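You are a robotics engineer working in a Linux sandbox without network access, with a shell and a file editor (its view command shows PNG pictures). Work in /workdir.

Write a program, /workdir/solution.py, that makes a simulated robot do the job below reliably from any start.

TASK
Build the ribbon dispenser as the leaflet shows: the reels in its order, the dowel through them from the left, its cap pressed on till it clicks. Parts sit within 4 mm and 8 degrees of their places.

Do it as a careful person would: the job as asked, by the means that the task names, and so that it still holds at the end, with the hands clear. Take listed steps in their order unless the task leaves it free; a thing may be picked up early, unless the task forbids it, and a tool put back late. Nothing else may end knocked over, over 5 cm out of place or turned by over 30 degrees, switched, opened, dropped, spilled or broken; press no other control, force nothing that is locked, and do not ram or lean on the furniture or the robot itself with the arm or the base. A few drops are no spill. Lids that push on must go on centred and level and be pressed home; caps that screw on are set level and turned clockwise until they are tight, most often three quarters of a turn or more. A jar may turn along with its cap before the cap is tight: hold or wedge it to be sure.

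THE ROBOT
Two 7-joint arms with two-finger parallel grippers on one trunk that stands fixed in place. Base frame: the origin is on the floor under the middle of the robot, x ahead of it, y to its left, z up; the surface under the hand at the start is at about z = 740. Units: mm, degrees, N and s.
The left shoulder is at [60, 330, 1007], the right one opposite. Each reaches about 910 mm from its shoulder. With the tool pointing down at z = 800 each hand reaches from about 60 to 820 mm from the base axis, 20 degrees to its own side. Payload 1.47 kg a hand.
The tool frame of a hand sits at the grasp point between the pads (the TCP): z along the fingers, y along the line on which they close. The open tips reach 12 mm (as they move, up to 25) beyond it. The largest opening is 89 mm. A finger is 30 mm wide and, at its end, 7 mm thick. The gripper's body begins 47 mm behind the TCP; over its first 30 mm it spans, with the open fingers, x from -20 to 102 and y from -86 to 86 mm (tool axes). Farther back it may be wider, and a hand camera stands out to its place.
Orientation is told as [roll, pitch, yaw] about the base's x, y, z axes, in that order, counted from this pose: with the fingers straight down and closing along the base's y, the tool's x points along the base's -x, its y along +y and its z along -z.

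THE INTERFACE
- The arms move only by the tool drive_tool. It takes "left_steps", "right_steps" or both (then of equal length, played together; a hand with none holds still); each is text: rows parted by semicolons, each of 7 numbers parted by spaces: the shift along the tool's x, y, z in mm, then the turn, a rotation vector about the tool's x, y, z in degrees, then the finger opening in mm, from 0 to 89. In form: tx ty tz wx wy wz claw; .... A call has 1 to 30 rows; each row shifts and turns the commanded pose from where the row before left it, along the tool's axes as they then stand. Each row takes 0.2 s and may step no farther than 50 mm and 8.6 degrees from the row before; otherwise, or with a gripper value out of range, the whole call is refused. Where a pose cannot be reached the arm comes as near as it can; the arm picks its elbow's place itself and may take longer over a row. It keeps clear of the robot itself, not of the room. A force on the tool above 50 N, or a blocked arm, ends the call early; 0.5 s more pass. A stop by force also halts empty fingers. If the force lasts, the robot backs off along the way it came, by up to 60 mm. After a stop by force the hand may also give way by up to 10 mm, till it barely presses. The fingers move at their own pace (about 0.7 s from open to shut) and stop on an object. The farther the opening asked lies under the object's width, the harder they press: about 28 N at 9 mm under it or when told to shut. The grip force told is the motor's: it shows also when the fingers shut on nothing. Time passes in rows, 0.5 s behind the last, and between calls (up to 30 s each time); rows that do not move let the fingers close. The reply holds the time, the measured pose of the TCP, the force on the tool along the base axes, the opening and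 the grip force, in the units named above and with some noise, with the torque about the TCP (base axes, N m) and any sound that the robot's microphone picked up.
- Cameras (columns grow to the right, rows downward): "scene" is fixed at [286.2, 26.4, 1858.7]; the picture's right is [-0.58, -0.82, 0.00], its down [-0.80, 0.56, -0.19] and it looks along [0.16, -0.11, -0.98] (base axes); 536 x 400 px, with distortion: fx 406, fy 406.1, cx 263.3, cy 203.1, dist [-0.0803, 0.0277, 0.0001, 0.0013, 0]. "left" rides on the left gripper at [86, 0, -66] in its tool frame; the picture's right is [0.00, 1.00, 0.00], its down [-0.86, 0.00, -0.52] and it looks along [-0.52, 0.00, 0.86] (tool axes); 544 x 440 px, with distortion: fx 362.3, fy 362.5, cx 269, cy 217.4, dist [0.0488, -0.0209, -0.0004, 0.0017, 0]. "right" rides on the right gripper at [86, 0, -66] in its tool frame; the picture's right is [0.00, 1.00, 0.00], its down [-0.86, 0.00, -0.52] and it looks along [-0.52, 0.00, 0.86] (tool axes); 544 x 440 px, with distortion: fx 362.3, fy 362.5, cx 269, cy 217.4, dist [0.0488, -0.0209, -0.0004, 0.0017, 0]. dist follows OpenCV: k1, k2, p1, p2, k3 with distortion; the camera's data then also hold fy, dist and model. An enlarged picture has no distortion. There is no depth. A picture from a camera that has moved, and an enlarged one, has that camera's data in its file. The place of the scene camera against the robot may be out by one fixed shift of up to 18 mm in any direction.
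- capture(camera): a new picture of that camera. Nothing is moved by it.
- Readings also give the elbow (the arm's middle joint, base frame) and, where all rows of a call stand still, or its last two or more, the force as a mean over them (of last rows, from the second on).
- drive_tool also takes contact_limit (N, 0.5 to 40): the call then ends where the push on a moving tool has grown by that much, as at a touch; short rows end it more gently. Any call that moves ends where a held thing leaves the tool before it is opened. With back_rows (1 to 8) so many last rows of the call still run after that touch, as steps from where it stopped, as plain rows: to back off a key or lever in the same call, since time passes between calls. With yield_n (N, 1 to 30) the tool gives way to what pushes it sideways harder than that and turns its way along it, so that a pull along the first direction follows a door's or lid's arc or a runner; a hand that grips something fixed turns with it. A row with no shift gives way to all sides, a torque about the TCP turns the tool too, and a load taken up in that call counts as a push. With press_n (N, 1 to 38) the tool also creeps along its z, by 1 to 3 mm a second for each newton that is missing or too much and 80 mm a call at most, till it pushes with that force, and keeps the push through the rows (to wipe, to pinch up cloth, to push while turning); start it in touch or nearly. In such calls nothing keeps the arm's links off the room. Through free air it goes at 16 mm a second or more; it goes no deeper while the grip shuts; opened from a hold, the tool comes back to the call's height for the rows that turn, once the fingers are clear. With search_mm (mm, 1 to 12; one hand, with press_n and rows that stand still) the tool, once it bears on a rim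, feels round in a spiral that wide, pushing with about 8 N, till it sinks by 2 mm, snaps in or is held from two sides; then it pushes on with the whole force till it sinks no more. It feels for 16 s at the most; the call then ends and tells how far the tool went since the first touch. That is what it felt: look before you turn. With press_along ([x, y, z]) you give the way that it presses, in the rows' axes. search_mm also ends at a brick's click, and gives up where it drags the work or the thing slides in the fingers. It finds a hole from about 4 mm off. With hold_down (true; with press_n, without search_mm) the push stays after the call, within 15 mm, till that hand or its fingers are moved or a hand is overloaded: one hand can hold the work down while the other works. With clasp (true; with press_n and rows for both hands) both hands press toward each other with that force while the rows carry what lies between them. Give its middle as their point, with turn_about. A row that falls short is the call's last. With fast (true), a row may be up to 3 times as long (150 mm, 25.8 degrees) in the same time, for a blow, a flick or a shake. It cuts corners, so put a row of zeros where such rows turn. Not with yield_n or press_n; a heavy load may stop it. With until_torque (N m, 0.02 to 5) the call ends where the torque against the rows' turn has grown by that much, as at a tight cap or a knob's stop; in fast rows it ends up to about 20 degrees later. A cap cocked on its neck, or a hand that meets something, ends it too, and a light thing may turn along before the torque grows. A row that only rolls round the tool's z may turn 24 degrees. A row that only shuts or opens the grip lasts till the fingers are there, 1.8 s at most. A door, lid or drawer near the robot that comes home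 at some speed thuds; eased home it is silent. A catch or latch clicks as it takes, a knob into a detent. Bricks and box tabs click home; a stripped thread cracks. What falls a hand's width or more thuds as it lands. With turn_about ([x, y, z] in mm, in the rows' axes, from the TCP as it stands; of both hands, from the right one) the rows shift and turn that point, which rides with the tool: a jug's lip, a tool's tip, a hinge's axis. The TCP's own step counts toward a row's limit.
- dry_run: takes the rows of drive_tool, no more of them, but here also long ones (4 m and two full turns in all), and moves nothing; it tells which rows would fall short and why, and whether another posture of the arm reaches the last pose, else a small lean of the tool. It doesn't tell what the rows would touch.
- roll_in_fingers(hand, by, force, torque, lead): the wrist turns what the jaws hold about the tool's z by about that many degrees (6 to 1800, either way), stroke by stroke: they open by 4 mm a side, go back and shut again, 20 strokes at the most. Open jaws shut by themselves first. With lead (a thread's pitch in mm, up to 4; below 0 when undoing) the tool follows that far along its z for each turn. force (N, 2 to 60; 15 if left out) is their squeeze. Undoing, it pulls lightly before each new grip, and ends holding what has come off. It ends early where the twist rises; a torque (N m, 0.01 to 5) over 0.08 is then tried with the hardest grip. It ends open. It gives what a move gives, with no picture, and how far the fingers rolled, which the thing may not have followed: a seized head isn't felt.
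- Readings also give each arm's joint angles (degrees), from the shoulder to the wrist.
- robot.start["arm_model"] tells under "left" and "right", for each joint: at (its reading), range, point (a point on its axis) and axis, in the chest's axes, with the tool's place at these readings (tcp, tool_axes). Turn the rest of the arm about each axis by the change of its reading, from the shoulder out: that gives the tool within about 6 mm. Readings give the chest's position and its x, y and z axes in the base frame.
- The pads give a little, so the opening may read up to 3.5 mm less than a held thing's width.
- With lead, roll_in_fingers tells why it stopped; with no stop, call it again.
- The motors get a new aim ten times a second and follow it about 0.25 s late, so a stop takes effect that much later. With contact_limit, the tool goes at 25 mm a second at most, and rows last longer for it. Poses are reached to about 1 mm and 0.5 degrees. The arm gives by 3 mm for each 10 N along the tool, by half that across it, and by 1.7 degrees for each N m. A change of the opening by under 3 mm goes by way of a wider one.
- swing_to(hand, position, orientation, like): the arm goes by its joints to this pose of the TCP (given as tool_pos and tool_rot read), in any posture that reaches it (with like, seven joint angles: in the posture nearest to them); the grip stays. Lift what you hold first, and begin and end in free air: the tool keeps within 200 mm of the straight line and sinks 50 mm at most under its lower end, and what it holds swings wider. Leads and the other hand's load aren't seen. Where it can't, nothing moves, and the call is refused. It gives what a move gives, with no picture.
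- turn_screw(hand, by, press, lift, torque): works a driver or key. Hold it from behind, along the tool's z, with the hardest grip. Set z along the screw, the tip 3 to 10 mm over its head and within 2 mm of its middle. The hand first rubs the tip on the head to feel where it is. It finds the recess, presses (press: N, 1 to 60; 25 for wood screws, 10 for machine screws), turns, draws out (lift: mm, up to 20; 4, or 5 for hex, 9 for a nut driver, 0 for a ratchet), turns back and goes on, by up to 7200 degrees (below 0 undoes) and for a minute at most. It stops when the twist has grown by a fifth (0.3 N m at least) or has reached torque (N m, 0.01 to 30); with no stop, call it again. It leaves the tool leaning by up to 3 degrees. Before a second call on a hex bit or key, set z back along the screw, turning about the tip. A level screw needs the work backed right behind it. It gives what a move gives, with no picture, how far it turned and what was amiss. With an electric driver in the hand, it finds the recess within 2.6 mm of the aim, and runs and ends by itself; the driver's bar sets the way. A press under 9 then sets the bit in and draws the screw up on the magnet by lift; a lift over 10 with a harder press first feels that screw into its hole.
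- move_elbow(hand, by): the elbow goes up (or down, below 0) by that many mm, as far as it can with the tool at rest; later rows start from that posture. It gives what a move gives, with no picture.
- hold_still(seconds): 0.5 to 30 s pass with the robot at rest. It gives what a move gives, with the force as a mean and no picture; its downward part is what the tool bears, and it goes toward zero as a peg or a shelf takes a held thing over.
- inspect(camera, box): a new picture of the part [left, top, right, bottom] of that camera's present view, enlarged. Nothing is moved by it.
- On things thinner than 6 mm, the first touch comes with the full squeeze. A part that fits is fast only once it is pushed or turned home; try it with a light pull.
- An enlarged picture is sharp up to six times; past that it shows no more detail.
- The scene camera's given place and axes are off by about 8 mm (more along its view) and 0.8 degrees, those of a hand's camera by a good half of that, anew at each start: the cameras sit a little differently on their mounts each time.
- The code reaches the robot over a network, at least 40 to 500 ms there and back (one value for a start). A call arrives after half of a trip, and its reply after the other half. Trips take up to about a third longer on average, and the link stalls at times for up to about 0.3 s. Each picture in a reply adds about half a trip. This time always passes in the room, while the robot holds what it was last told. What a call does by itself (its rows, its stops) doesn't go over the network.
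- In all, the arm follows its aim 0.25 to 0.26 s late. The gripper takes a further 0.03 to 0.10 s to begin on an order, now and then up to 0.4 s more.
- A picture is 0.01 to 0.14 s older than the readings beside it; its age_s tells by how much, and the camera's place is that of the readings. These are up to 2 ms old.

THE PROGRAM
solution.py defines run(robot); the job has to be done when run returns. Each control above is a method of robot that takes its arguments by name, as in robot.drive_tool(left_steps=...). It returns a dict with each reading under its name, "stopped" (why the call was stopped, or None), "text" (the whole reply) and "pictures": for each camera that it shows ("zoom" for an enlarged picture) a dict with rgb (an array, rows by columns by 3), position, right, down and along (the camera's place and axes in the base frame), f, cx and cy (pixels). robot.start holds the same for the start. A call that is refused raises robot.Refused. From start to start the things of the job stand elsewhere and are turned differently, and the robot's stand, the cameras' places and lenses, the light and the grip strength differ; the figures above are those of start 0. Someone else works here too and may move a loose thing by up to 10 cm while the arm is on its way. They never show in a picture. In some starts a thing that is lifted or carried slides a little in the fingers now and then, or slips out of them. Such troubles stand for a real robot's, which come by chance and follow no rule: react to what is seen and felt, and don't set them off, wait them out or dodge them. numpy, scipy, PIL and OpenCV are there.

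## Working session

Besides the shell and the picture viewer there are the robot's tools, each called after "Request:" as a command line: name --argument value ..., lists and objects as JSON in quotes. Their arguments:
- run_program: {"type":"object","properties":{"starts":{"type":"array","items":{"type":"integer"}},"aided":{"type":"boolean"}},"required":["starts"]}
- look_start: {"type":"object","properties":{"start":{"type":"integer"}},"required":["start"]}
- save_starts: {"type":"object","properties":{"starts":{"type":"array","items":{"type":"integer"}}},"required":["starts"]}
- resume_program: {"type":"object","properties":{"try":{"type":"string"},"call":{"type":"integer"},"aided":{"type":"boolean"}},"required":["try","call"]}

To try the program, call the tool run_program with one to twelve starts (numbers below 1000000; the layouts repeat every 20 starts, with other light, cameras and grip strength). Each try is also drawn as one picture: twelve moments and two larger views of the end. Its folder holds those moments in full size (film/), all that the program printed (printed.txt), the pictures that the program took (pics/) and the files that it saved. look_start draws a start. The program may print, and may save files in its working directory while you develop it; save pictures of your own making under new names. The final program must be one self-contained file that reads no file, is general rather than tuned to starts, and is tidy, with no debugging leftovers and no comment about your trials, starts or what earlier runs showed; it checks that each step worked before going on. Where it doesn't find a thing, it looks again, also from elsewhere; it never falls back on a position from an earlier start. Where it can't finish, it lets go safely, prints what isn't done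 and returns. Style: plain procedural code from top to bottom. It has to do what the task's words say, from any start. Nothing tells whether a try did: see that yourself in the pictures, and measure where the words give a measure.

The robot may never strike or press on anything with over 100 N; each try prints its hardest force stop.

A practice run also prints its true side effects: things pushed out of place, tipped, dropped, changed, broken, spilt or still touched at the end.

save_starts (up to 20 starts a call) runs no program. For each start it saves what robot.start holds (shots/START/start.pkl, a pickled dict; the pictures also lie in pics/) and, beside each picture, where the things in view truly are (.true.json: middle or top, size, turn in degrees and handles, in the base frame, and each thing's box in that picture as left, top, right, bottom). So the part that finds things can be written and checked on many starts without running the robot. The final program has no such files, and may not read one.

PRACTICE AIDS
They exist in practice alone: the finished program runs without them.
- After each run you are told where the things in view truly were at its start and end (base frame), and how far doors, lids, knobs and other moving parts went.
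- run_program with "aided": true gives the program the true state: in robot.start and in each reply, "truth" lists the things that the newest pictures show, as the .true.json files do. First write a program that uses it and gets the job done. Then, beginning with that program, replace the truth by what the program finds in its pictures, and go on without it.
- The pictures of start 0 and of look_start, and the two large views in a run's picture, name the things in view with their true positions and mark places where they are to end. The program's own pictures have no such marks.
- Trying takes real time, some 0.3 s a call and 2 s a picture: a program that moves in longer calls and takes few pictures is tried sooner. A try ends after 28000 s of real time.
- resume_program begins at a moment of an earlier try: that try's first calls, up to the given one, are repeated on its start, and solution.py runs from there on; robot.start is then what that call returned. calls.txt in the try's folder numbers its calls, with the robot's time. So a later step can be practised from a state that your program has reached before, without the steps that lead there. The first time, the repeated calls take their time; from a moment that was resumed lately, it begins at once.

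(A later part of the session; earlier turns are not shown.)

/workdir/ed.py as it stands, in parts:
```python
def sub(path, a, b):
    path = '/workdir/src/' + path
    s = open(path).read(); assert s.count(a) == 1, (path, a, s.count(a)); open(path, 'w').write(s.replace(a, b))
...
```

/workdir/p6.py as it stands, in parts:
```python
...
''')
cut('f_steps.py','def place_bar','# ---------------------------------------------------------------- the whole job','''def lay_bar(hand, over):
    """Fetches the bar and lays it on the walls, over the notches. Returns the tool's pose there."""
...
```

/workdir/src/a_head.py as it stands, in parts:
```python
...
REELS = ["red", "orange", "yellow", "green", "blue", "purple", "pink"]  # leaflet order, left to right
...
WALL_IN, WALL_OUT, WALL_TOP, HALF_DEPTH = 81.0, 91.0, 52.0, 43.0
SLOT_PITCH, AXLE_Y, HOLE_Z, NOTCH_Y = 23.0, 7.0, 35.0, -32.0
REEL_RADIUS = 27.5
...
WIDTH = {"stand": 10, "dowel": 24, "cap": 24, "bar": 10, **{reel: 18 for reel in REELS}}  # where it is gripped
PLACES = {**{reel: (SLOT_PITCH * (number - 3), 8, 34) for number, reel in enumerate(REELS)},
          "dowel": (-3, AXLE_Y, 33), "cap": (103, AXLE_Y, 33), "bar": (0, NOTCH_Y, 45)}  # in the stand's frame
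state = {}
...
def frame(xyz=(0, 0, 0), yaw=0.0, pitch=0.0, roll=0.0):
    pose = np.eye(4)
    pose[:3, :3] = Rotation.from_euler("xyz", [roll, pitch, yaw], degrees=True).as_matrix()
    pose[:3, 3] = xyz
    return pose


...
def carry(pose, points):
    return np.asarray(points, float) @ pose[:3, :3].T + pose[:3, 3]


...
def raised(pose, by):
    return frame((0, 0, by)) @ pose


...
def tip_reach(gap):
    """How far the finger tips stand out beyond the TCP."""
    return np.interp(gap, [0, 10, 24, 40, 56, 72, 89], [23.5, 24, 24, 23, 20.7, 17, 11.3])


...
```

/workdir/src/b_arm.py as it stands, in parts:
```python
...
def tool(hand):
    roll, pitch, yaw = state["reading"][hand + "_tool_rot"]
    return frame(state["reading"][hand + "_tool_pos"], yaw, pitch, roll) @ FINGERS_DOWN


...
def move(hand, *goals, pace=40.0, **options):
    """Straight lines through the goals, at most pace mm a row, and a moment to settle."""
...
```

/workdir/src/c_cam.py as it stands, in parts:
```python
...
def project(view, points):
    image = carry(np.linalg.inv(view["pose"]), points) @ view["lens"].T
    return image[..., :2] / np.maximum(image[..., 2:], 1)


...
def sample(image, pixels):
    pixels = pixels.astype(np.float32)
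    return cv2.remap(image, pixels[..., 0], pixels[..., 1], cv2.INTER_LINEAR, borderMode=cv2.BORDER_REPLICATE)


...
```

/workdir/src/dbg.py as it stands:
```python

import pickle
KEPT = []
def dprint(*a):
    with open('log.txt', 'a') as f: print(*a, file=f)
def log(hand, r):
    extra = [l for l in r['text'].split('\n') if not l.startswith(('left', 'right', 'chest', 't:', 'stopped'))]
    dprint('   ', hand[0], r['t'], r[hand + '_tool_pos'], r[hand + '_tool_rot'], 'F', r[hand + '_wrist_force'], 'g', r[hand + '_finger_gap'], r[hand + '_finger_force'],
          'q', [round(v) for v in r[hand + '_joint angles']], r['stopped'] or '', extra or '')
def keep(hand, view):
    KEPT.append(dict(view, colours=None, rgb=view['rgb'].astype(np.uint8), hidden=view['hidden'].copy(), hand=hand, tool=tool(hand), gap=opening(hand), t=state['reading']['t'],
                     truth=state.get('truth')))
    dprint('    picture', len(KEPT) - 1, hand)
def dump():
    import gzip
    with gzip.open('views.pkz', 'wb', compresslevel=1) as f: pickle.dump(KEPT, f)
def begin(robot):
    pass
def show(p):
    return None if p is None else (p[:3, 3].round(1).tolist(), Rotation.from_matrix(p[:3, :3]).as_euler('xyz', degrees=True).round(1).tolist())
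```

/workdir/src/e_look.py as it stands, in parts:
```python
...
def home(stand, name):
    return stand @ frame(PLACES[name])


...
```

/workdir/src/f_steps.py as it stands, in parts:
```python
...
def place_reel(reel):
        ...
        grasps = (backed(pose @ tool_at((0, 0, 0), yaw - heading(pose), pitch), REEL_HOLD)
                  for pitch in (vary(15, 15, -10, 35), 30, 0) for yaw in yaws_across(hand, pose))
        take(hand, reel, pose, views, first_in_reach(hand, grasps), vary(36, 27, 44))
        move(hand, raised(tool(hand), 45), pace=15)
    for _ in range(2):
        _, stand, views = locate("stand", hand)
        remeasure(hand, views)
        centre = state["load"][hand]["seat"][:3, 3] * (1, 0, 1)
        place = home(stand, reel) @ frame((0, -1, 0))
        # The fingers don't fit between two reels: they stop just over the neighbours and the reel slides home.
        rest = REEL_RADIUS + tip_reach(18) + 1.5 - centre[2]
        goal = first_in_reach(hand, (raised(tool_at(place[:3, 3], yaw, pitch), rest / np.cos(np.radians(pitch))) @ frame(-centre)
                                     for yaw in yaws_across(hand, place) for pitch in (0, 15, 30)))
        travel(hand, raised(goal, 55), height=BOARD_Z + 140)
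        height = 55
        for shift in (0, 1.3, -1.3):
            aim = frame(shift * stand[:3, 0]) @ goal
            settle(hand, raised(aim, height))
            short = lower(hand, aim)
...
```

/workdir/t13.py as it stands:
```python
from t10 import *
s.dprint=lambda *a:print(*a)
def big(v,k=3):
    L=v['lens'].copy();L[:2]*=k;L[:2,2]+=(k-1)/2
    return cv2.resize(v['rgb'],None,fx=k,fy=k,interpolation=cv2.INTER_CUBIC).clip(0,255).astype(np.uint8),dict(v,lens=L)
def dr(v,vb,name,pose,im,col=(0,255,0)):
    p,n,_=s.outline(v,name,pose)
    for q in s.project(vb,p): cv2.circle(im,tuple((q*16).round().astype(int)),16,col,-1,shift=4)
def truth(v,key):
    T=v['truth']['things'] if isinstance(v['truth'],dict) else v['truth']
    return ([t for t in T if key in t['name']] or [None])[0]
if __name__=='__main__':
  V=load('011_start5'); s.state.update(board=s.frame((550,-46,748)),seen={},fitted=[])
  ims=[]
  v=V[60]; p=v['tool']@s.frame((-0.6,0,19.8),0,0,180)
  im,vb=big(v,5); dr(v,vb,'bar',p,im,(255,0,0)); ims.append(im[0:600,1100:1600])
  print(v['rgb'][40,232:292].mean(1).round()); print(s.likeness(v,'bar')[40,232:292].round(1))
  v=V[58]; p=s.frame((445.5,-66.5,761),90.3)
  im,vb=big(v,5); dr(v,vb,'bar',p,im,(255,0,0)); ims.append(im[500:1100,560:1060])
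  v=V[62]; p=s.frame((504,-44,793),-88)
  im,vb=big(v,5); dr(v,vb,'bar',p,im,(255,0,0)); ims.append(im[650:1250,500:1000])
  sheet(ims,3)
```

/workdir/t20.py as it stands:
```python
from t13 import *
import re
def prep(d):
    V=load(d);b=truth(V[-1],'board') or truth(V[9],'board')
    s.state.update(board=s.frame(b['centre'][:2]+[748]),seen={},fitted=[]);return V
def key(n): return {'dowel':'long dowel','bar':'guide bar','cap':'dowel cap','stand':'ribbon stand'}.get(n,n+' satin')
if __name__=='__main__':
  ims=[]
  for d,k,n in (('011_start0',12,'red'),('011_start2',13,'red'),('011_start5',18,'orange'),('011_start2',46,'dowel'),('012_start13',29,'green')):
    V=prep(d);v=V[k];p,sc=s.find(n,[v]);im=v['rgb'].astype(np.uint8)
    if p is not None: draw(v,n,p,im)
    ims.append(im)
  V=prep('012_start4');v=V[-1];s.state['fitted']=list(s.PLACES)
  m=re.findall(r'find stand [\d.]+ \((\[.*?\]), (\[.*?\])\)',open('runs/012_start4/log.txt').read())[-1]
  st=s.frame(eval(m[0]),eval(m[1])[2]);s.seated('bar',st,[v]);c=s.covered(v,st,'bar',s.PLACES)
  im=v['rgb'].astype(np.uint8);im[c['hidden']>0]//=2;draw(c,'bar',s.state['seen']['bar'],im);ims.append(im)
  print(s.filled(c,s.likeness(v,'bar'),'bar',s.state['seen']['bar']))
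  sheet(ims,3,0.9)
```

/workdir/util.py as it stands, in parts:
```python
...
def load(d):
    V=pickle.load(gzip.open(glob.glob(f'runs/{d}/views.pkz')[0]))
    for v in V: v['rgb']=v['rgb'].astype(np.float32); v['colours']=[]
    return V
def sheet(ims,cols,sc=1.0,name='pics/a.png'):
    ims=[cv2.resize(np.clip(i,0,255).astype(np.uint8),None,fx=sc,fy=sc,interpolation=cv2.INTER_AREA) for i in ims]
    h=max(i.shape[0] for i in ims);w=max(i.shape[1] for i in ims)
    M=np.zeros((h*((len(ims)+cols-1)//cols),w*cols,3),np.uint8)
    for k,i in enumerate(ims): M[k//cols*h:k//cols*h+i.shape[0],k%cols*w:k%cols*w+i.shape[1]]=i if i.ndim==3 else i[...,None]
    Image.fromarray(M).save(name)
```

Request:
run_program --starts '[3,15,18,19]' --aided true

```text
start 3: the program ran to its end; ended at 759 s after 398 calls; force stops 0; side effects: none; picture: runs/014_start3/film.png
truly, at the start (base frame, mm): ribbon stand middle [652.0, -63.0, 774.0], turned -152.0 degrees; red satin reel middle [713.0, 193.0, 781.0], turned -175.0 degrees; orange satin reel middle [715.0, -329.0, 781.0], turned -175.0 degrees; yellow satin reel middle [713.0, 103.0, 781.0], turned -175.0 degrees; green satin reel middle [712.0, 238.0, 781.0], turned -175.0 degrees; blue satin reel middle [715.0, -374.0, 781.0], turned -175.0 degrees; purple satin reel middle [715.0, -284.0, 781.0], turned -175.0 degrees; pink satin reel middle [713.0, 148.0, 781.0], turned -175.0 degrees; long dowel middle [558.0, 143.0, 765.0], turned -85.0 degrees; guide bar middle [499.0, -100.0, 761.0], turned -90.0 degrees; dowel cap middle [560.0, -320.0, 764.0], turned -90.0 degrees; grey project board middle [604.0, -80.0, 757.0], turned -90.0 degrees
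truly, at the end (base frame, mm): ribbon stand middle [585.0, -82.0, 774.0], turned -88.0 degrees; red satin reel middle [588.0, -12.0, 781.0], turned -179.0 degrees; orange satin reel middle [592.0, -35.0, 781.0], turned -178.0 degrees; yellow satin reel middle [593.0, -59.0, 781.0], turned -178.0 degrees; green satin reel middle [593.0, -82.0, 781.0], turned -178.0 degrees; blue satin reel middle [592.0, -105.0, 782.0], turned -178.0 degrees; purple satin reel middle [593.0, -128.0, 782.0], turned -178.0 degrees; pink satin reel middle [594.0, -152.0, 782.0], turned -178.0 degrees; long dowel middle [592.0, -77.0, 781.0], turned 1.0 degrees; guide bar middle [553.0, -83.0, 793.0], turned -88.0 degrees; dowel cap middle [595.0, -183.0, 781.0], turned 2.0 degrees
The dispenser is built.

start 15: the program ran to its end; ended at 636 s after 379 calls; force stops 0; side effects: none; picture: runs/014_start15/film.png
truly, at the start (base frame, mm): ribbon stand middle [519.0, -76.0, 774.0], turned 77.0 degrees; red satin reel middle [606.0, 241.0, 781.0], turned -178.0 degrees; orange satin reel middle [604.0, -282.0, 781.0], turned -178.0 degrees; yellow satin reel middle [605.0, 151.0, 781.0], turned -178.0 degrees; green satin reel middle [606.0, 286.0, 781.0], turned -178.0 degrees; blue satin reel middle [603.0, -327.0, 781.0], turned -178.0 degrees; purple satin reel middle [604.0, -237.0, 781.0], turned -178.0 degrees; pink satin reel middle [606.0, 196.0, 781.0], turned -178.0 degrees; long dowel middle [451.0, 192.0, 765.0], turned -86.0 degrees; guide bar middle [389.0, -51.0, 761.0], turned -90.0 degrees; dowel cap middle [449.0, -272.0, 764.0], turned -90.0 degrees; grey project board middle [495.0, -31.0, 757.0], turned -90.0 degrees
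truly, at the end (base frame, mm): ribbon stand middle [492.0, -30.0, 774.0], turned -90.0 degrees; red satin reel middle [499.0, 40.0, 782.0], turned -180.0 degrees; orange satin reel middle [499.0, 17.0, 782.0], turned -180.0 degrees; yellow satin reel middle [501.0, -6.0, 782.0], turned 180.0 degrees; green satin reel middle [501.0, -31.0, 781.0], turned 180.0 degrees; blue satin reel middle [499.0, -54.0, 782.0], turned -180.0 degrees; purple satin reel middle [501.0, -77.0, 781.0], turned 180.0 degrees; pink satin reel middle [501.0, -102.0, 781.0], turned 180.0 degrees; long dowel middle [499.0, -26.0, 781.0], turned -2.0 degrees; guide bar middle [460.0, -30.0, 793.0], turned -90.0 degrees; dowel cap middle [499.0, -132.0, 781.0], turned -180.0 degrees
The dispenser is built.

start 18: the program ran to its end; ended at 722 s after 378 calls; force stops 0; side effects: none; picture: runs/014_start18/film.png
truly, at the start (base frame, mm): ribbon stand middle [521.0, 186.0, 774.0], turned -96.0 degrees; red satin reel middle [560.0, 397.0, 781.0], turned 111.0 degrees; orange satin reel middle [555.0, -125.0, 781.0], turned 111.0 degrees; yellow satin reel middle [559.0, 307.0, 781.0], turned 111.0 degrees; green satin reel middle [560.0, 442.0, 781.0], turned 111.0 degrees; blue satin reel middle [555.0, -170.0, 781.0], turned 111.0 degrees; purple satin reel middle [556.0, -80.0, 781.0], turned 111.0 degrees; pink satin reel middle [560.0, 352.0, 781.0], turned 111.0 degrees; long dowel middle [404.0, 349.0, 765.0], turned -86.0 degrees; guide bar middle [342.0, 107.0, 761.0], turned -91.0 degrees; dowel cap middle [400.0, -114.0, 764.0], turned -91.0 degrees; leaflet middle [762.0, -70.0, 873.0], turned -87.0 degrees; grey project board middle [447.0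, 126.0, 757.0], turned -91.0 degrees
truly, at the end (base frame, mm): ribbon stand middle [440.0, 32.0, 774.0], turned -89.0 degrees; red satin reel middle [447.0, 102.0, 782.0], turned -178.0 degrees; orange satin reel middle [448.0, 79.0, 782.0], turned -179.0 degrees; yellow satin reel middle [448.0, 56.0, 782.0], turned -179.0 degrees; green satin reel middle [449.0, 32.0, 781.0], turned -179.0 degrees; blue satin reel middle [449.0, 8.0, 781.0], turned -179.0 degrees; purple satin reel middle [449.0, -16.0, 781.0], turned -179.0 degrees; pink satin reel middle [450.0, -39.0, 781.0], turned -179.0 degrees; long dowel middle [447.0, 36.0, 781.0], turned -179.0 degrees; guide bar middle [408.0, 32.0, 793.0], turned -89.0 degrees; dowel cap middle [449.0, -70.0, 781.0], turned -180.0 degrees; grey project board middle [447.0, 126.0, 757.0], turned -91.0 degrees
Trouble: the fingers missed the stand
The dispenser is built.

start 19: the program ran to its end; ended at 625 s after 358 calls; force stops 0; side effects: none; picture: runs/014_start19/film.png
truly, at the start (base frame, mm): ribbon stand middle [488.0, -2.0, 774.0], turned 105.0 degrees; red satin reel middle [513.0, 215.0, 781.0], turned -175.0 degrees; orange satin reel middle [504.0, -308.0, 781.0], turned -175.0 degrees; yellow satin reel middle [511.0, 125.0, 781.0], turned -175.0 degrees; green satin reel middle [514.0, 260.0, 781.0], turned -175.0 degrees; blue satin reel middle [503.0, -353.0, 781.0], turned -175.0 degrees; purple satin reel middle [505.0, -263.0, 781.0], turned -175.0 degrees; pink satin reel middle [512.0, 170.0, 781.0], turned -175.0 degrees; long dowel middle [357.0, 167.0, 765.0], turned -87.0 degrees; guide bar middle [293.0, -74.0, 761.0], turned -91.0 degrees;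 dowel cap middle [349.0, -296.0, 764.0], turned -91.0 degrees; grey project board middle [398.0, -56.0, 757.0], turned -91.0 degrees; leaflet middle [722.0, -175.0, 873.0], turned -85.0 degrees
truly, at the end (base frame, mm): ribbon stand middle [386.0, -54.0, 774.0], turned -91.0 degrees; red satin reel middle [396.0, 16.0, 782.0], turned 180.0 degrees; orange satin reel middle [395.0, -7.0, 781.0], turned -180.0 degrees; yellow satin reel middle [395.0, -31.0, 781.0], turned 180.0 degrees; green satin reel middle [395.0, -55.0, 781.0], turned 179.0 degrees; blue satin reel middle [395.0, -78.0, 781.0], turned 179.0 degrees; long dowel middle [393.0, -50.0, 781.0], turned 179.0 degrees; guide bar middle [354.0, -53.0, 793.0], turned -91.0 degrees
The dispenser is built.
```

```bash
cd /workdir && cat > ends.py <<'E'
import sys,glob,re
from t20 import *
for d in sorted(sum((glob.glob('runs/'+p) for p in sys.argv[1:]),[])):
    V=load(d[5:]); v=V[-1]; st=truth(v,'ribbon stand')
    m=re.findall(r'find stand [a-z ]*[\d.]+ \((\[.*?\]), (\[.*?\])\)',open(d+'/log.txt').read())[-1]
    S=s.frame(st['centre'][:2]+[748],eval(m[1])[2]);out=[]
    for n in s.PLACES:
        t=truth(v,key(n))
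        if t: p=s.carry(np.linalg.inv(S),t['centre'])-[s.PLACES[n][0],0,0]; out.append(f"{p[0]:.0f},{p[1]:.1f},{p[2]:.0f}")
    print(d[5:],' '.join(out))
E
python3 ends.py '014*' '012_start1[012]' '012_start[467]'; for s in 3 15 18 19; do grep -h "^seated bar\|^hole\|^held bar\|^held cap\|^on \|^in " runs/014_start$s/log.txt | tr -s ' ' | tr '\n' ';'; echo; done; grep -h "^above" runs/014*/log.txt | awk '{printf "%s ", $NF}'; grep -h "^held\|^again" runs/014*/log.txt | awk '$3<0.85{printf "%s %s %s; ", $1,$2,$3}'
```

```text
012_start10 -0,8.1,34 1,7.7,33 -0,9.4,34 2,9.1,33 2,7.7,34 2,7.3,34 3,7.0,34 -0,6.9,33 -0,6.9,33 -0,-32.0,45
012_start11 0,8.6,34 0,7.4,34 -1,9.2,33 1,7.9,34 0,6.8,34 3,8.5,34 4,8.2,33 -1,7.2,33 -1,5.6,33 -1,-32.0,45
012_start12 -1,9.1,33 -1,8.7,33 0,8.4,33 1,8.0,33 1,8.6,34 1,9.3,34 2,8.9,33 -1,7.1,33 -1,6.4,33 -1,-32.0,45
012_start4 -1,9.4,33 -1,8.2,34 0,9.1,34 0,10.0,34 1,7.9,34 2,7.7,34 2,9.6,34 -2,8.0,33 -1,7.5,33 -1,-31.0,45
012_start6 0,9.1,33 -1,8.1,34 0,9.0,33 0,9.0,34 2,9.0,33 2,8.9,33 3,8.9,33 -1,7.0,33 -1,6.8,33 -0,-32.0,45
012_start7 -1,8.9,34 -2,8.3,34 -1,8.7,34 1,9.0,33 1,6.3,34 1,5.8,34 3,7.0,34 -1,7.3,33 -0,5.9,33 -0,-32.1,45
014_start15 -1,7.0,34 -1,7.0,34 -1,9.0,34 1,9.0,33 1,7.0,34 1,9.0,33 3,9.0,33 -1,7.0,33 -1,7.0,33 -0,-32.0,45
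014_start18 -1,8.2,34 -1,8.8,34 -1,8.4,34 0,9.0,33 1,8.6,33 2,8.2,33 2,8.8,33 -1,7.1,33 -1,7.2,33 -1,-32.0,45
014_start19 -1,9.6,34 -1,8.8,33 -0,8.9,33 1,9.0,33 1,9.1,33 2,8.3,33 2,8.4,33 -1,7.0,33 -1,6.5,33 -1,-32.0,45
014_start3 -1,5.9,33 -1,9.0,33 0,9.0,33 0,8.0,33 0,6.0,34 0,6.1,34 1,6.1,34 -2,7.2,33 -2,5.8,33 -0,-32.0,45
in 1.0 [-4. 6.5 35. 0. 0.1 0.1];held cap 0.81 [-0.5 0.1 -0. -0. 0.3 -0. ];hole 1.08;held cap 0.96 [0. 0.3 0.4 0. 0.2 0. ];on [ 1.8 1.9 0.1 -0.1 0.1 0.1];seated bar 0.0 [ 1.7 -0.9 2.9 -0. -1.2 -1.9];held bar 0.81 [ 0.7 -0.1 -0.3 0. -1.5 0. ];seated bar 0.99 [ 0.1 0.2 -0.4 0. 0.1 -0.2];
in -0.6 [-2.4 7.3 34.1 0.3 -0. 0. ];held cap 0.96 [-0.6 0.2 -0.4 -0. 0.4 -0. ];hole 1.09;held cap 0.96 [ 0.3 0.1 0.1 0. -0.1 0. ];on [ 2.4 1.2 -0.5 -0.2 0.2 -0.1];seated bar -0.0 [-4.4 -0.6 2.8 -0. 0.6 1.5];held bar 0.93 [-0.1 0.2 0. -0. -0.5 -0. ];seated bar 0.99 [ 1. 0.2 0.6 -0. 0.1 -0.2];
in 0.0 [-3. 6.7 35. 0.1 -0.1 0.2];held cap 0.83 [-0.2 0.2 -0.3 0. -0. -0. ];hole 1.06;held cap 0.88 [ 0.1 0.2 -0.1 0. -0.2 0. ];on [3.6 0.6 0.1 0.1 0.1 0.1];seated bar 0.0 [ 1.2 -0.1 0. -0. -0.4 -0.1];held bar 0.94 [ 0.3 0.8 -0.2 0. 0.4 0. ];seated bar 0.99 [ 0.1 -0.1 -0.3 -0. -0.3 0.2];
in 0.3 [-3.3 7.5 34.7 0.2 0. 0. ];held cap 0.85 [ 0.6 0.1 -0.9 0. 0.1 -0. ];hole 1.09;held cap 0.95 [-0.8 0.2 0.6 0. 0.4 0. ];on [ 3. -0.7 -0.3 0.1 -0.1 -0.1];seated bar 0.0 [-0.6 1.7 4.3 0. -1.2 0.3];held bar 0.96 [ 0.3 0.4 1. -0. 1.3 -0. ];seated bar 0.99 [-0.3 -0.2 -0.4 -0. 0. -0. ];
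0.0 0.0 0.0 0.0 0.0 0.0 0.0 0.0 0.0 0.0 0.0 0.0 0.0 0.0 0.0 0.0 0.0 0.0 0.0 0.0 0.0 0.0 0.0 0.0 0.0 0.0 0.0 0.0 held red 0.64; held yellow 0.83; held green 0.74; held pink 0.69; held dowel 0.82; held cap 0.83; again green 0.7; held orange 0.72; held green 0.71; held pink 0.71; held cap 0.81; held bar 0.81; 
```

```bash
cd /workdir && cat > t23.py <<'E'
from t20 import *
ims=[]
for d in ('014_start15','014_start3','014_start18'):
    V=prep(d);L=open(f'runs/{d}/log.txt').read()
    ms=list(re.finditer(r'picture (\d+) \w+\nfind stand [a-z ]*[\d.]+ \((\[.*?\]), (\[.*?\])\)\n(held red|seated \w+)',L))
    for m in (ms[0],):
        v=V[int(m[1])];S=s.frame(eval(m[2]),eval(m[3])[2])
        X,Y=np.meshgrid(np.arange(-100,100,0.15),np.arange(45,-20,-0.15))
        im=s.sample(v['rgb'],s.project(v,s.carry(S,np.dstack([X,Y,np.full(X.shape,15.)])))).clip(0,255).astype(np.uint8)
        for k in range(-4,4):
            c=int(((k+.5)*23+100)/0.15);im[:60,c]=(0,255,0)
        for c in (-81,81): im[:60,int((c+100)/.15)]=(255,0,0)
        ims.append(im);print(s.carry(np.linalg.inv(S),v['pose'][:3,3]).round())
    print(d,[(m[4][7:],) + tuple(re.findall(r'\[(.*?)\]',L[m.end():m.end()+60])[0].split()[:1]) for m in ms if m[4].startswith('seated')][:7])
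sheet(ims[:2],1)
E
rm pics/a.png; python3 t23.py
```

```text
[ -2.  -1. 257.]
014_start15 [('red', '-0.1'), ('orange', '0.6'), ('yellow', '-0.7'), ('green', '1.3'), ('blue', '3.3'), ('purple', '0.6'), ('pink', '2.8')]
[ -0.   5. 257.]
014_start3 [('red', '-1.3'), ('orange', '-0.3'), ('yellow', '-0.8'), ('green', '0.5'), ('blue', '1.9'), ('purple', '0.6'), ('pink', '0.5')]
[ -3.  -1. 261.]
014_start18 [('red', '-1.9'), ('orange', '0.1'), ('yellow', '-0.5'), ('green', '0.7'), ('blue', '1.6'), ('purple', '0.9'), ('pink', '1.')]
```

View /workdir/pics/a.png

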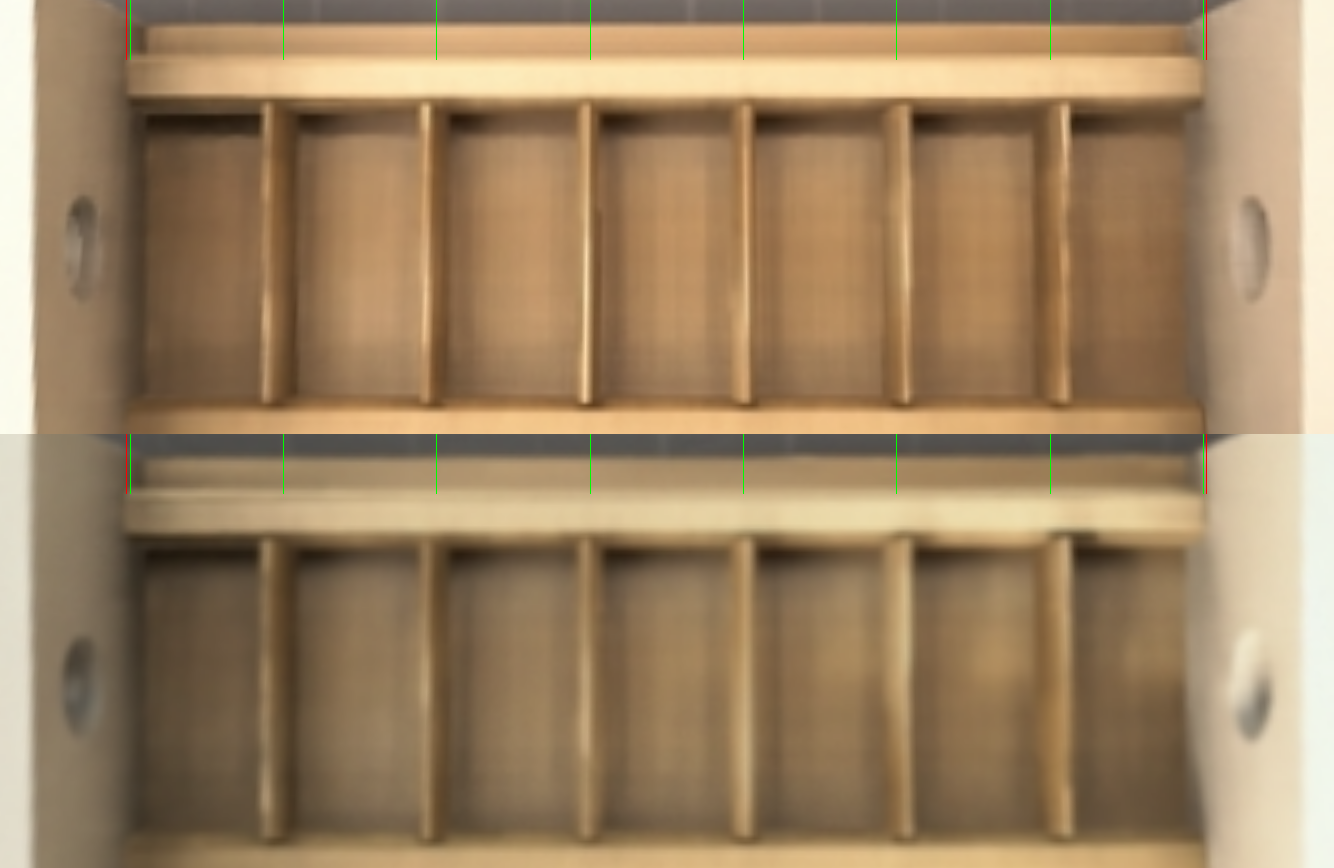

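```bash
cd /workdir && sed -i 's/SLOT_PITCH, AXLE_Y, HOLE_Z, NOTCH_Y = 23.0/SLOT_PITCH, AXLE_Y, HOLE_Z, NOTCH_Y = 23.5/; s/(number - 3), 8, 34)/(number - 3), 7.5, 33.5)/' src/a_head.py && python3 - <<'E'
from ed import *
sub('f_steps.py','place = home(stand, reel) @ frame((0, -1, 0))','place = home(stand, reel)')
sub('f_steps.py','tip_reach(18) + 1.5 - centre[2]','tip_reach(18) + 2 - centre[2]')
E
cat > src/z_inj.py <<'E'

_shut_on = shut_on
PLAN = {}
def shut_on(hand, name, pose, grasp):
    _shut_on(hand, name, pose, grasp)
    if name not in PLAN: return
    f, h, turn = PLAN.pop(name)
    dprint('INJECT', name, f, h, turn)
    a = raised(tool(hand), h)
    aim = carry(state['seen']['stand'], {'dowel': (-300, 7, 0), 'cap': (130, 7, 0), 'bar': (0, -32, 0)}.get(name, (0, 0, 0)))
    if name == 'stand': aim = carry(state['board'], (-70, 0, 0))
    b = a.copy(); b[:2, 3] += f * (aim[:2] - a[:2, 3])
    b = frame(b[:3, 3], turn[2]) @ frame(-b[:3, 3]) @ b @ frame(roll=turn[0], pitch=turn[1])
    move(hand, a, b, pace=20)
    state['grip'][hand] = 70
    c = b.copy(); c[:2, 3] += 0.1 * (aim[:2] - a[:2, 3])
    move(hand, c, pace=5)
_run = run
def run(robot):
    rng = np.random.default_rng(int(abs(robot.start['left_tool_pos'][0]) * 10) + SEED)
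    u = lambda a, b: round(float(rng.uniform(a, b)), 2)
    MAKE(rng, u)
    try: _run(robot)
    finally: dump()
E
cat > src/z_plan.py <<'E'
SEED = 0
def MAKE(rng, u):
    a, b, c = rng.permutation(REELS)[:3]
    PLAN[a] = (u(0.1, 0.8), u(60, 100), (rng.choice([-45, 45]), 0, 0))
    PLAN[b] = (u(0.7, 1.0), u(80, 100), (0, 0, 0))
    PLAN['dowel'] = (u(0, 1), u(20, 60), (0, 0, u(-20, 20)))
    PLAN['cap'] = (u(0, 0.6), u(15, 40), (0, 0, u(120, 170)))
    PLAN['bar'] = (u(0.2, 1), u(55, 65), (0, 0, 0))
E
./mk.sh e_look.py dbg.py f_steps.py z_inj.py z_plan.py
```

```text
(no output)
```

Request:
run_program --starts '[16,17,0]' --aided true

```text
start 16: the program ran to its end; ended at 941 s after 522 calls; force stops 0; side effects: ribbon cap on the floor; picture: runs/015_start16/film.png
truly, at the start (base frame, mm): ribbon stand middle [596.0, -166.0, 774.0], turned 37.0 degrees; red satin reel middle [665.0, 152.0, 781.0], turned -178.0 degrees; orange satin reel middle [659.0, -370.0, 781.0], turned -178.0 degrees; yellow satin reel middle [664.0, 62.0, 781.0], turned -178.0 degrees; green satin reel middle [665.0, 197.0, 781.0], turned -178.0 degrees; blue satin reel middle [659.0, -415.0, 781.0], turned -178.0 degrees; purple satin reel middle [660.0, -325.0, 781.0], turned -178.0 degrees; pink satin reel middle [664.0, 107.0, 781.0], turned -178.0 degrees; long dowel middle [509.0, 104.0, 765.0], turned -86.0 degrees; guide bar middle [447.0, -138.0, 761.0], turned -91.0 degrees; dowel cap middle [504.0, -359.0, 764.0], turned -91.0 degrees
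truly, at the end (base frame, mm): ribbon stand middle [539.0, -115.0, 774.0], turned -89.0 degrees; red satin reel middle [548.0, -46.0, 781.0], turned -179.0 degrees; orange satin reel middle [546.0, -69.0, 782.0], turned -180.0 degrees; yellow satin reel middle [546.0, -92.0, 782.0], turned -178.0 degrees; green satin reel middle [545.0, -115.0, 782.0], turned -179.0 degrees; blue satin reel middle [546.0, -140.0, 782.0], turned 1.0 degrees; purple satin reel middle [546.0, -162.0, 782.0], turned -179.0 degrees; pink satin reel middle [549.0, -186.0, 782.0], turned -180.0 degrees; long dowel middle [546.0, -112.0, 781.0], turned -19.0 degrees; guide bar middle [447.0, -138.0, 761.0], turned -91.0 degrees; grey project board middle [552.0, -119.0, 757.0], turned -91.0 degrees
Trouble: the orange slipped out of the fingers
Trouble: the blue slipped out of the fingers
Trouble: the dowel slipped out of the fingers
Trouble: the cap slipped out of the fingers
Trouble: the cap was not found
Trouble: the cap was not found
Trouble: the cap was not found
Trouble: the cap was not found
Trouble: the cap was not found
Not done: cap, bar

start 17: the program ran to its end; ended at 1019 s after 520 calls; force stops 0; side effects: none; picture: runs/015_start17/film.png
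truly, at the start (base frame, mm): ribbon stand middle [490.0, 44.0, 774.0], turned -100.0 degrees; red satin reel middle [559.0, 253.0, 781.0], turned -173.0 degrees; orange satin reel middle [554.0, -269.0, 781.0], turned -173.0 degrees; yellow satin reel middle [558.0, 163.0, 781.0], turned -173.0 degrees; green satin reel middle [559.0, 298.0, 781.0], turned -173.0 degrees; blue satin reel middle [554.0, -314.0, 781.0], turned -173.0 degrees; purple satin reel middle [555.0, -224.0, 781.0], turned -173.0 degrees; pink satin reel middle [558.0, 208.0, 781.0], turned -173.0 degrees; long dowel middle [403.0, 205.0, 765.0], turned -86.0 degrees; guide bar middle [341.0, -37.0, 761.0], turned -91.0 degrees; dowel cap middle [399.0, -258.0, 764.0], turned -91.0 degrees; grey project board middle [446.0, -18.0, 757.0], turned -91.0 degrees
truly, at the end (base frame, mm): ribbon stand middle [438.0, -18.0, 774.0], turned -90.0 degrees; red satin reel middle [445.0, 52.0, 782.0], turned 1.0 degrees; orange satin reel middle [445.0, 28.0, 782.0], turned -180.0 degrees; yellow satin reel middle [444.0, 5.0, 782.0], turned -179.0 degrees; green satin reel middle [446.0, -19.0, 782.0], turned -180.0 degrees; blue satin reel middle [444.0, -42.0, 782.0], turned 179.0 degrees; purple satin reel middle [446.0, -65.0, 782.0], turned -180.0 degrees; pink satin reel middle [447.0, -89.0, 782.0], turned -180.0 degrees; long dowel middle [445.0, -14.0, 781.0], turned 0.0 degrees; guide bar middle [406.0, -19.0, 793.0], turned -89.0 degrees; dowel cap middle [446.0, -120.0, 781.0], turned -180.0 degrees
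Trouble: the red slipped out of the fingers
Trouble: the blue slipped out of the fingers
Trouble: the dowel slipped out of the fingers
Trouble: the cap slipped out of the fingers
Trouble: the bar slipped out of the fingers
Trouble: the bar slipped out of the fingers
The dispenser is built.

start 0: the program ran to its end; ended at 1835 s after 833 calls; force stops 0; side effects: none; picture: runs/015_start0/film.png
truly, at the start (base frame, mm): ribbon stand middle [544.0, -100.0, 774.0], turned 84.0 degrees; red satin reel middle [603.0, 154.0, 781.0], turned -175.0 degrees; orange satin reel middle [601.0, -368.0, 781.0], turned -175.0 degrees; yellow satin reel middle [602.0, 64.0, 781.0], turned -175.0 degrees; green satin reel middle [603.0, 199.0, 781.0], turned -175.0 degrees; blue satin reel middle [601.0, -413.0, 781.0], turned -175.0 degrees; purple satin reel middle [601.0, -323.0, 781.0], turned -175.0 degrees; pink satin reel middle [602.0, 109.0, 781.0], turned -175.0 degrees; long dowel middle [447.0, 105.0, 765.0], turned -86.0 degrees; guide bar middle [387.0, -138.0, 761.0], turned -90.0 degrees; dowel cap middle [446.0, -359.0, 764.0], turned -90.0 degrees; grey project board middle [492.0, -118.0, 757.0], turned -90.0 degrees
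truly, at the end (base frame, mm): ribbon stand middle [483.0, -89.0, 774.0], turned -92.0 degrees; red satin reel middle [493.0, -20.0, 782.0], turned 178.0 degrees; orange satin reel middle [492.0, -44.0, 782.0], turned 178.0 degrees; yellow satin reel middle [492.0, -66.0, 781.0], turned 178.0 degrees; green satin reel middle [491.0, -90.0, 782.0], turned 179.0 degrees; blue satin reel middle [491.0, -114.0, 781.0], turned 178.0 degrees; purple satin reel middle [487.0, -138.0, 781.0], turned 178.0 degrees; pink satin reel middle [489.0, -161.0, 782.0], turned 178.0 degrees; long dowel middle [490.0, -84.0, 781.0], turned 178.0 degrees; guide bar middle [387.0, -137.0, 761.0], turned -90.0 degrees; dowel cap middle [426.0, -211.0, 760.0], turned 94.0 degrees; grey project board middle [492.0, -118.0, 757.0], turned -90.0 degrees
Trouble: the green slipped out of the fingers
Trouble: the purple slipped out of the fingers
Trouble: the fingers met something on the way to the purple
Trouble: the dowel slipped out of the fingers
Trouble: the cap slipped out of the fingers
Trouble: the cap didn't click home
Trouble: the cap didn't click home
Trouble: the cap didn't click home
Trouble: the cap didn't click home
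Trouble: the cap didn't click home
Not done: cap, bar
```

```bash
cd /workdir && ls && ls runs | tail -20 && wc -l src/*.py && cat lg.sh mk.sh
```

```text
cam0.py
ed.py
ends.py
lg.sh
lib0.py
mk.sh
mont.py
off1.npy
p1.py
p2.py
p3.py
p4.py
p5.py
p6.py
pics
runs
shots
sol_008.py
solution.py
src
src_008
src_012
start0
survey.py
survey.txt
t1.py
t10.py
t11.py
t12.py
t13.py
t14.py
t15.py
t16.py
t17.py
t18.py
t19.py
t2.py
t20.py
t21.py
t22.py
t23.py
t3.py
t4.py
t5.py
t6.py
t7.py
t8.py
t9.py
util.py
011_start5
012_start1
012_start10
012_start11
012_start12
012_start13
012_start3
012_start4
012_start6
012_start7
012_start9
013_start1
013_start14
014_start15
014_start18
014_start19
014_start3
015_start0
015_start16
015_start17
  107 src/a_head.py
  163 src/b_arm.py
  115 src/c_cam.py
   23 src/collect.py
  211 src/d_find.py
   20 src/dbg.py
  238 src/e_look.py
  508 src/f_steps.py
   17 src/x_bar.py
   24 src/z_inj.py
    8 src/z_plan.py
    5 src/z_wrap.py
 1439 total
#!/bin/sh
# usage: lg.sh run from-pattern nlines
awk -v p="$2" '$0~p{f=1} f' runs/$1/log.txt | head -$3 | sed -e 's/stopped in row.*/STOP/' -e 's/ q \[[^]]*\]//' -e 's/^ *//' -e 's/, /,/g' | cut -c1-150
#!/bin/sh
cd /workdir/src; cat a_head.py b_arm.py c_cam.py d_find.py "$@" > ../solution.py
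```

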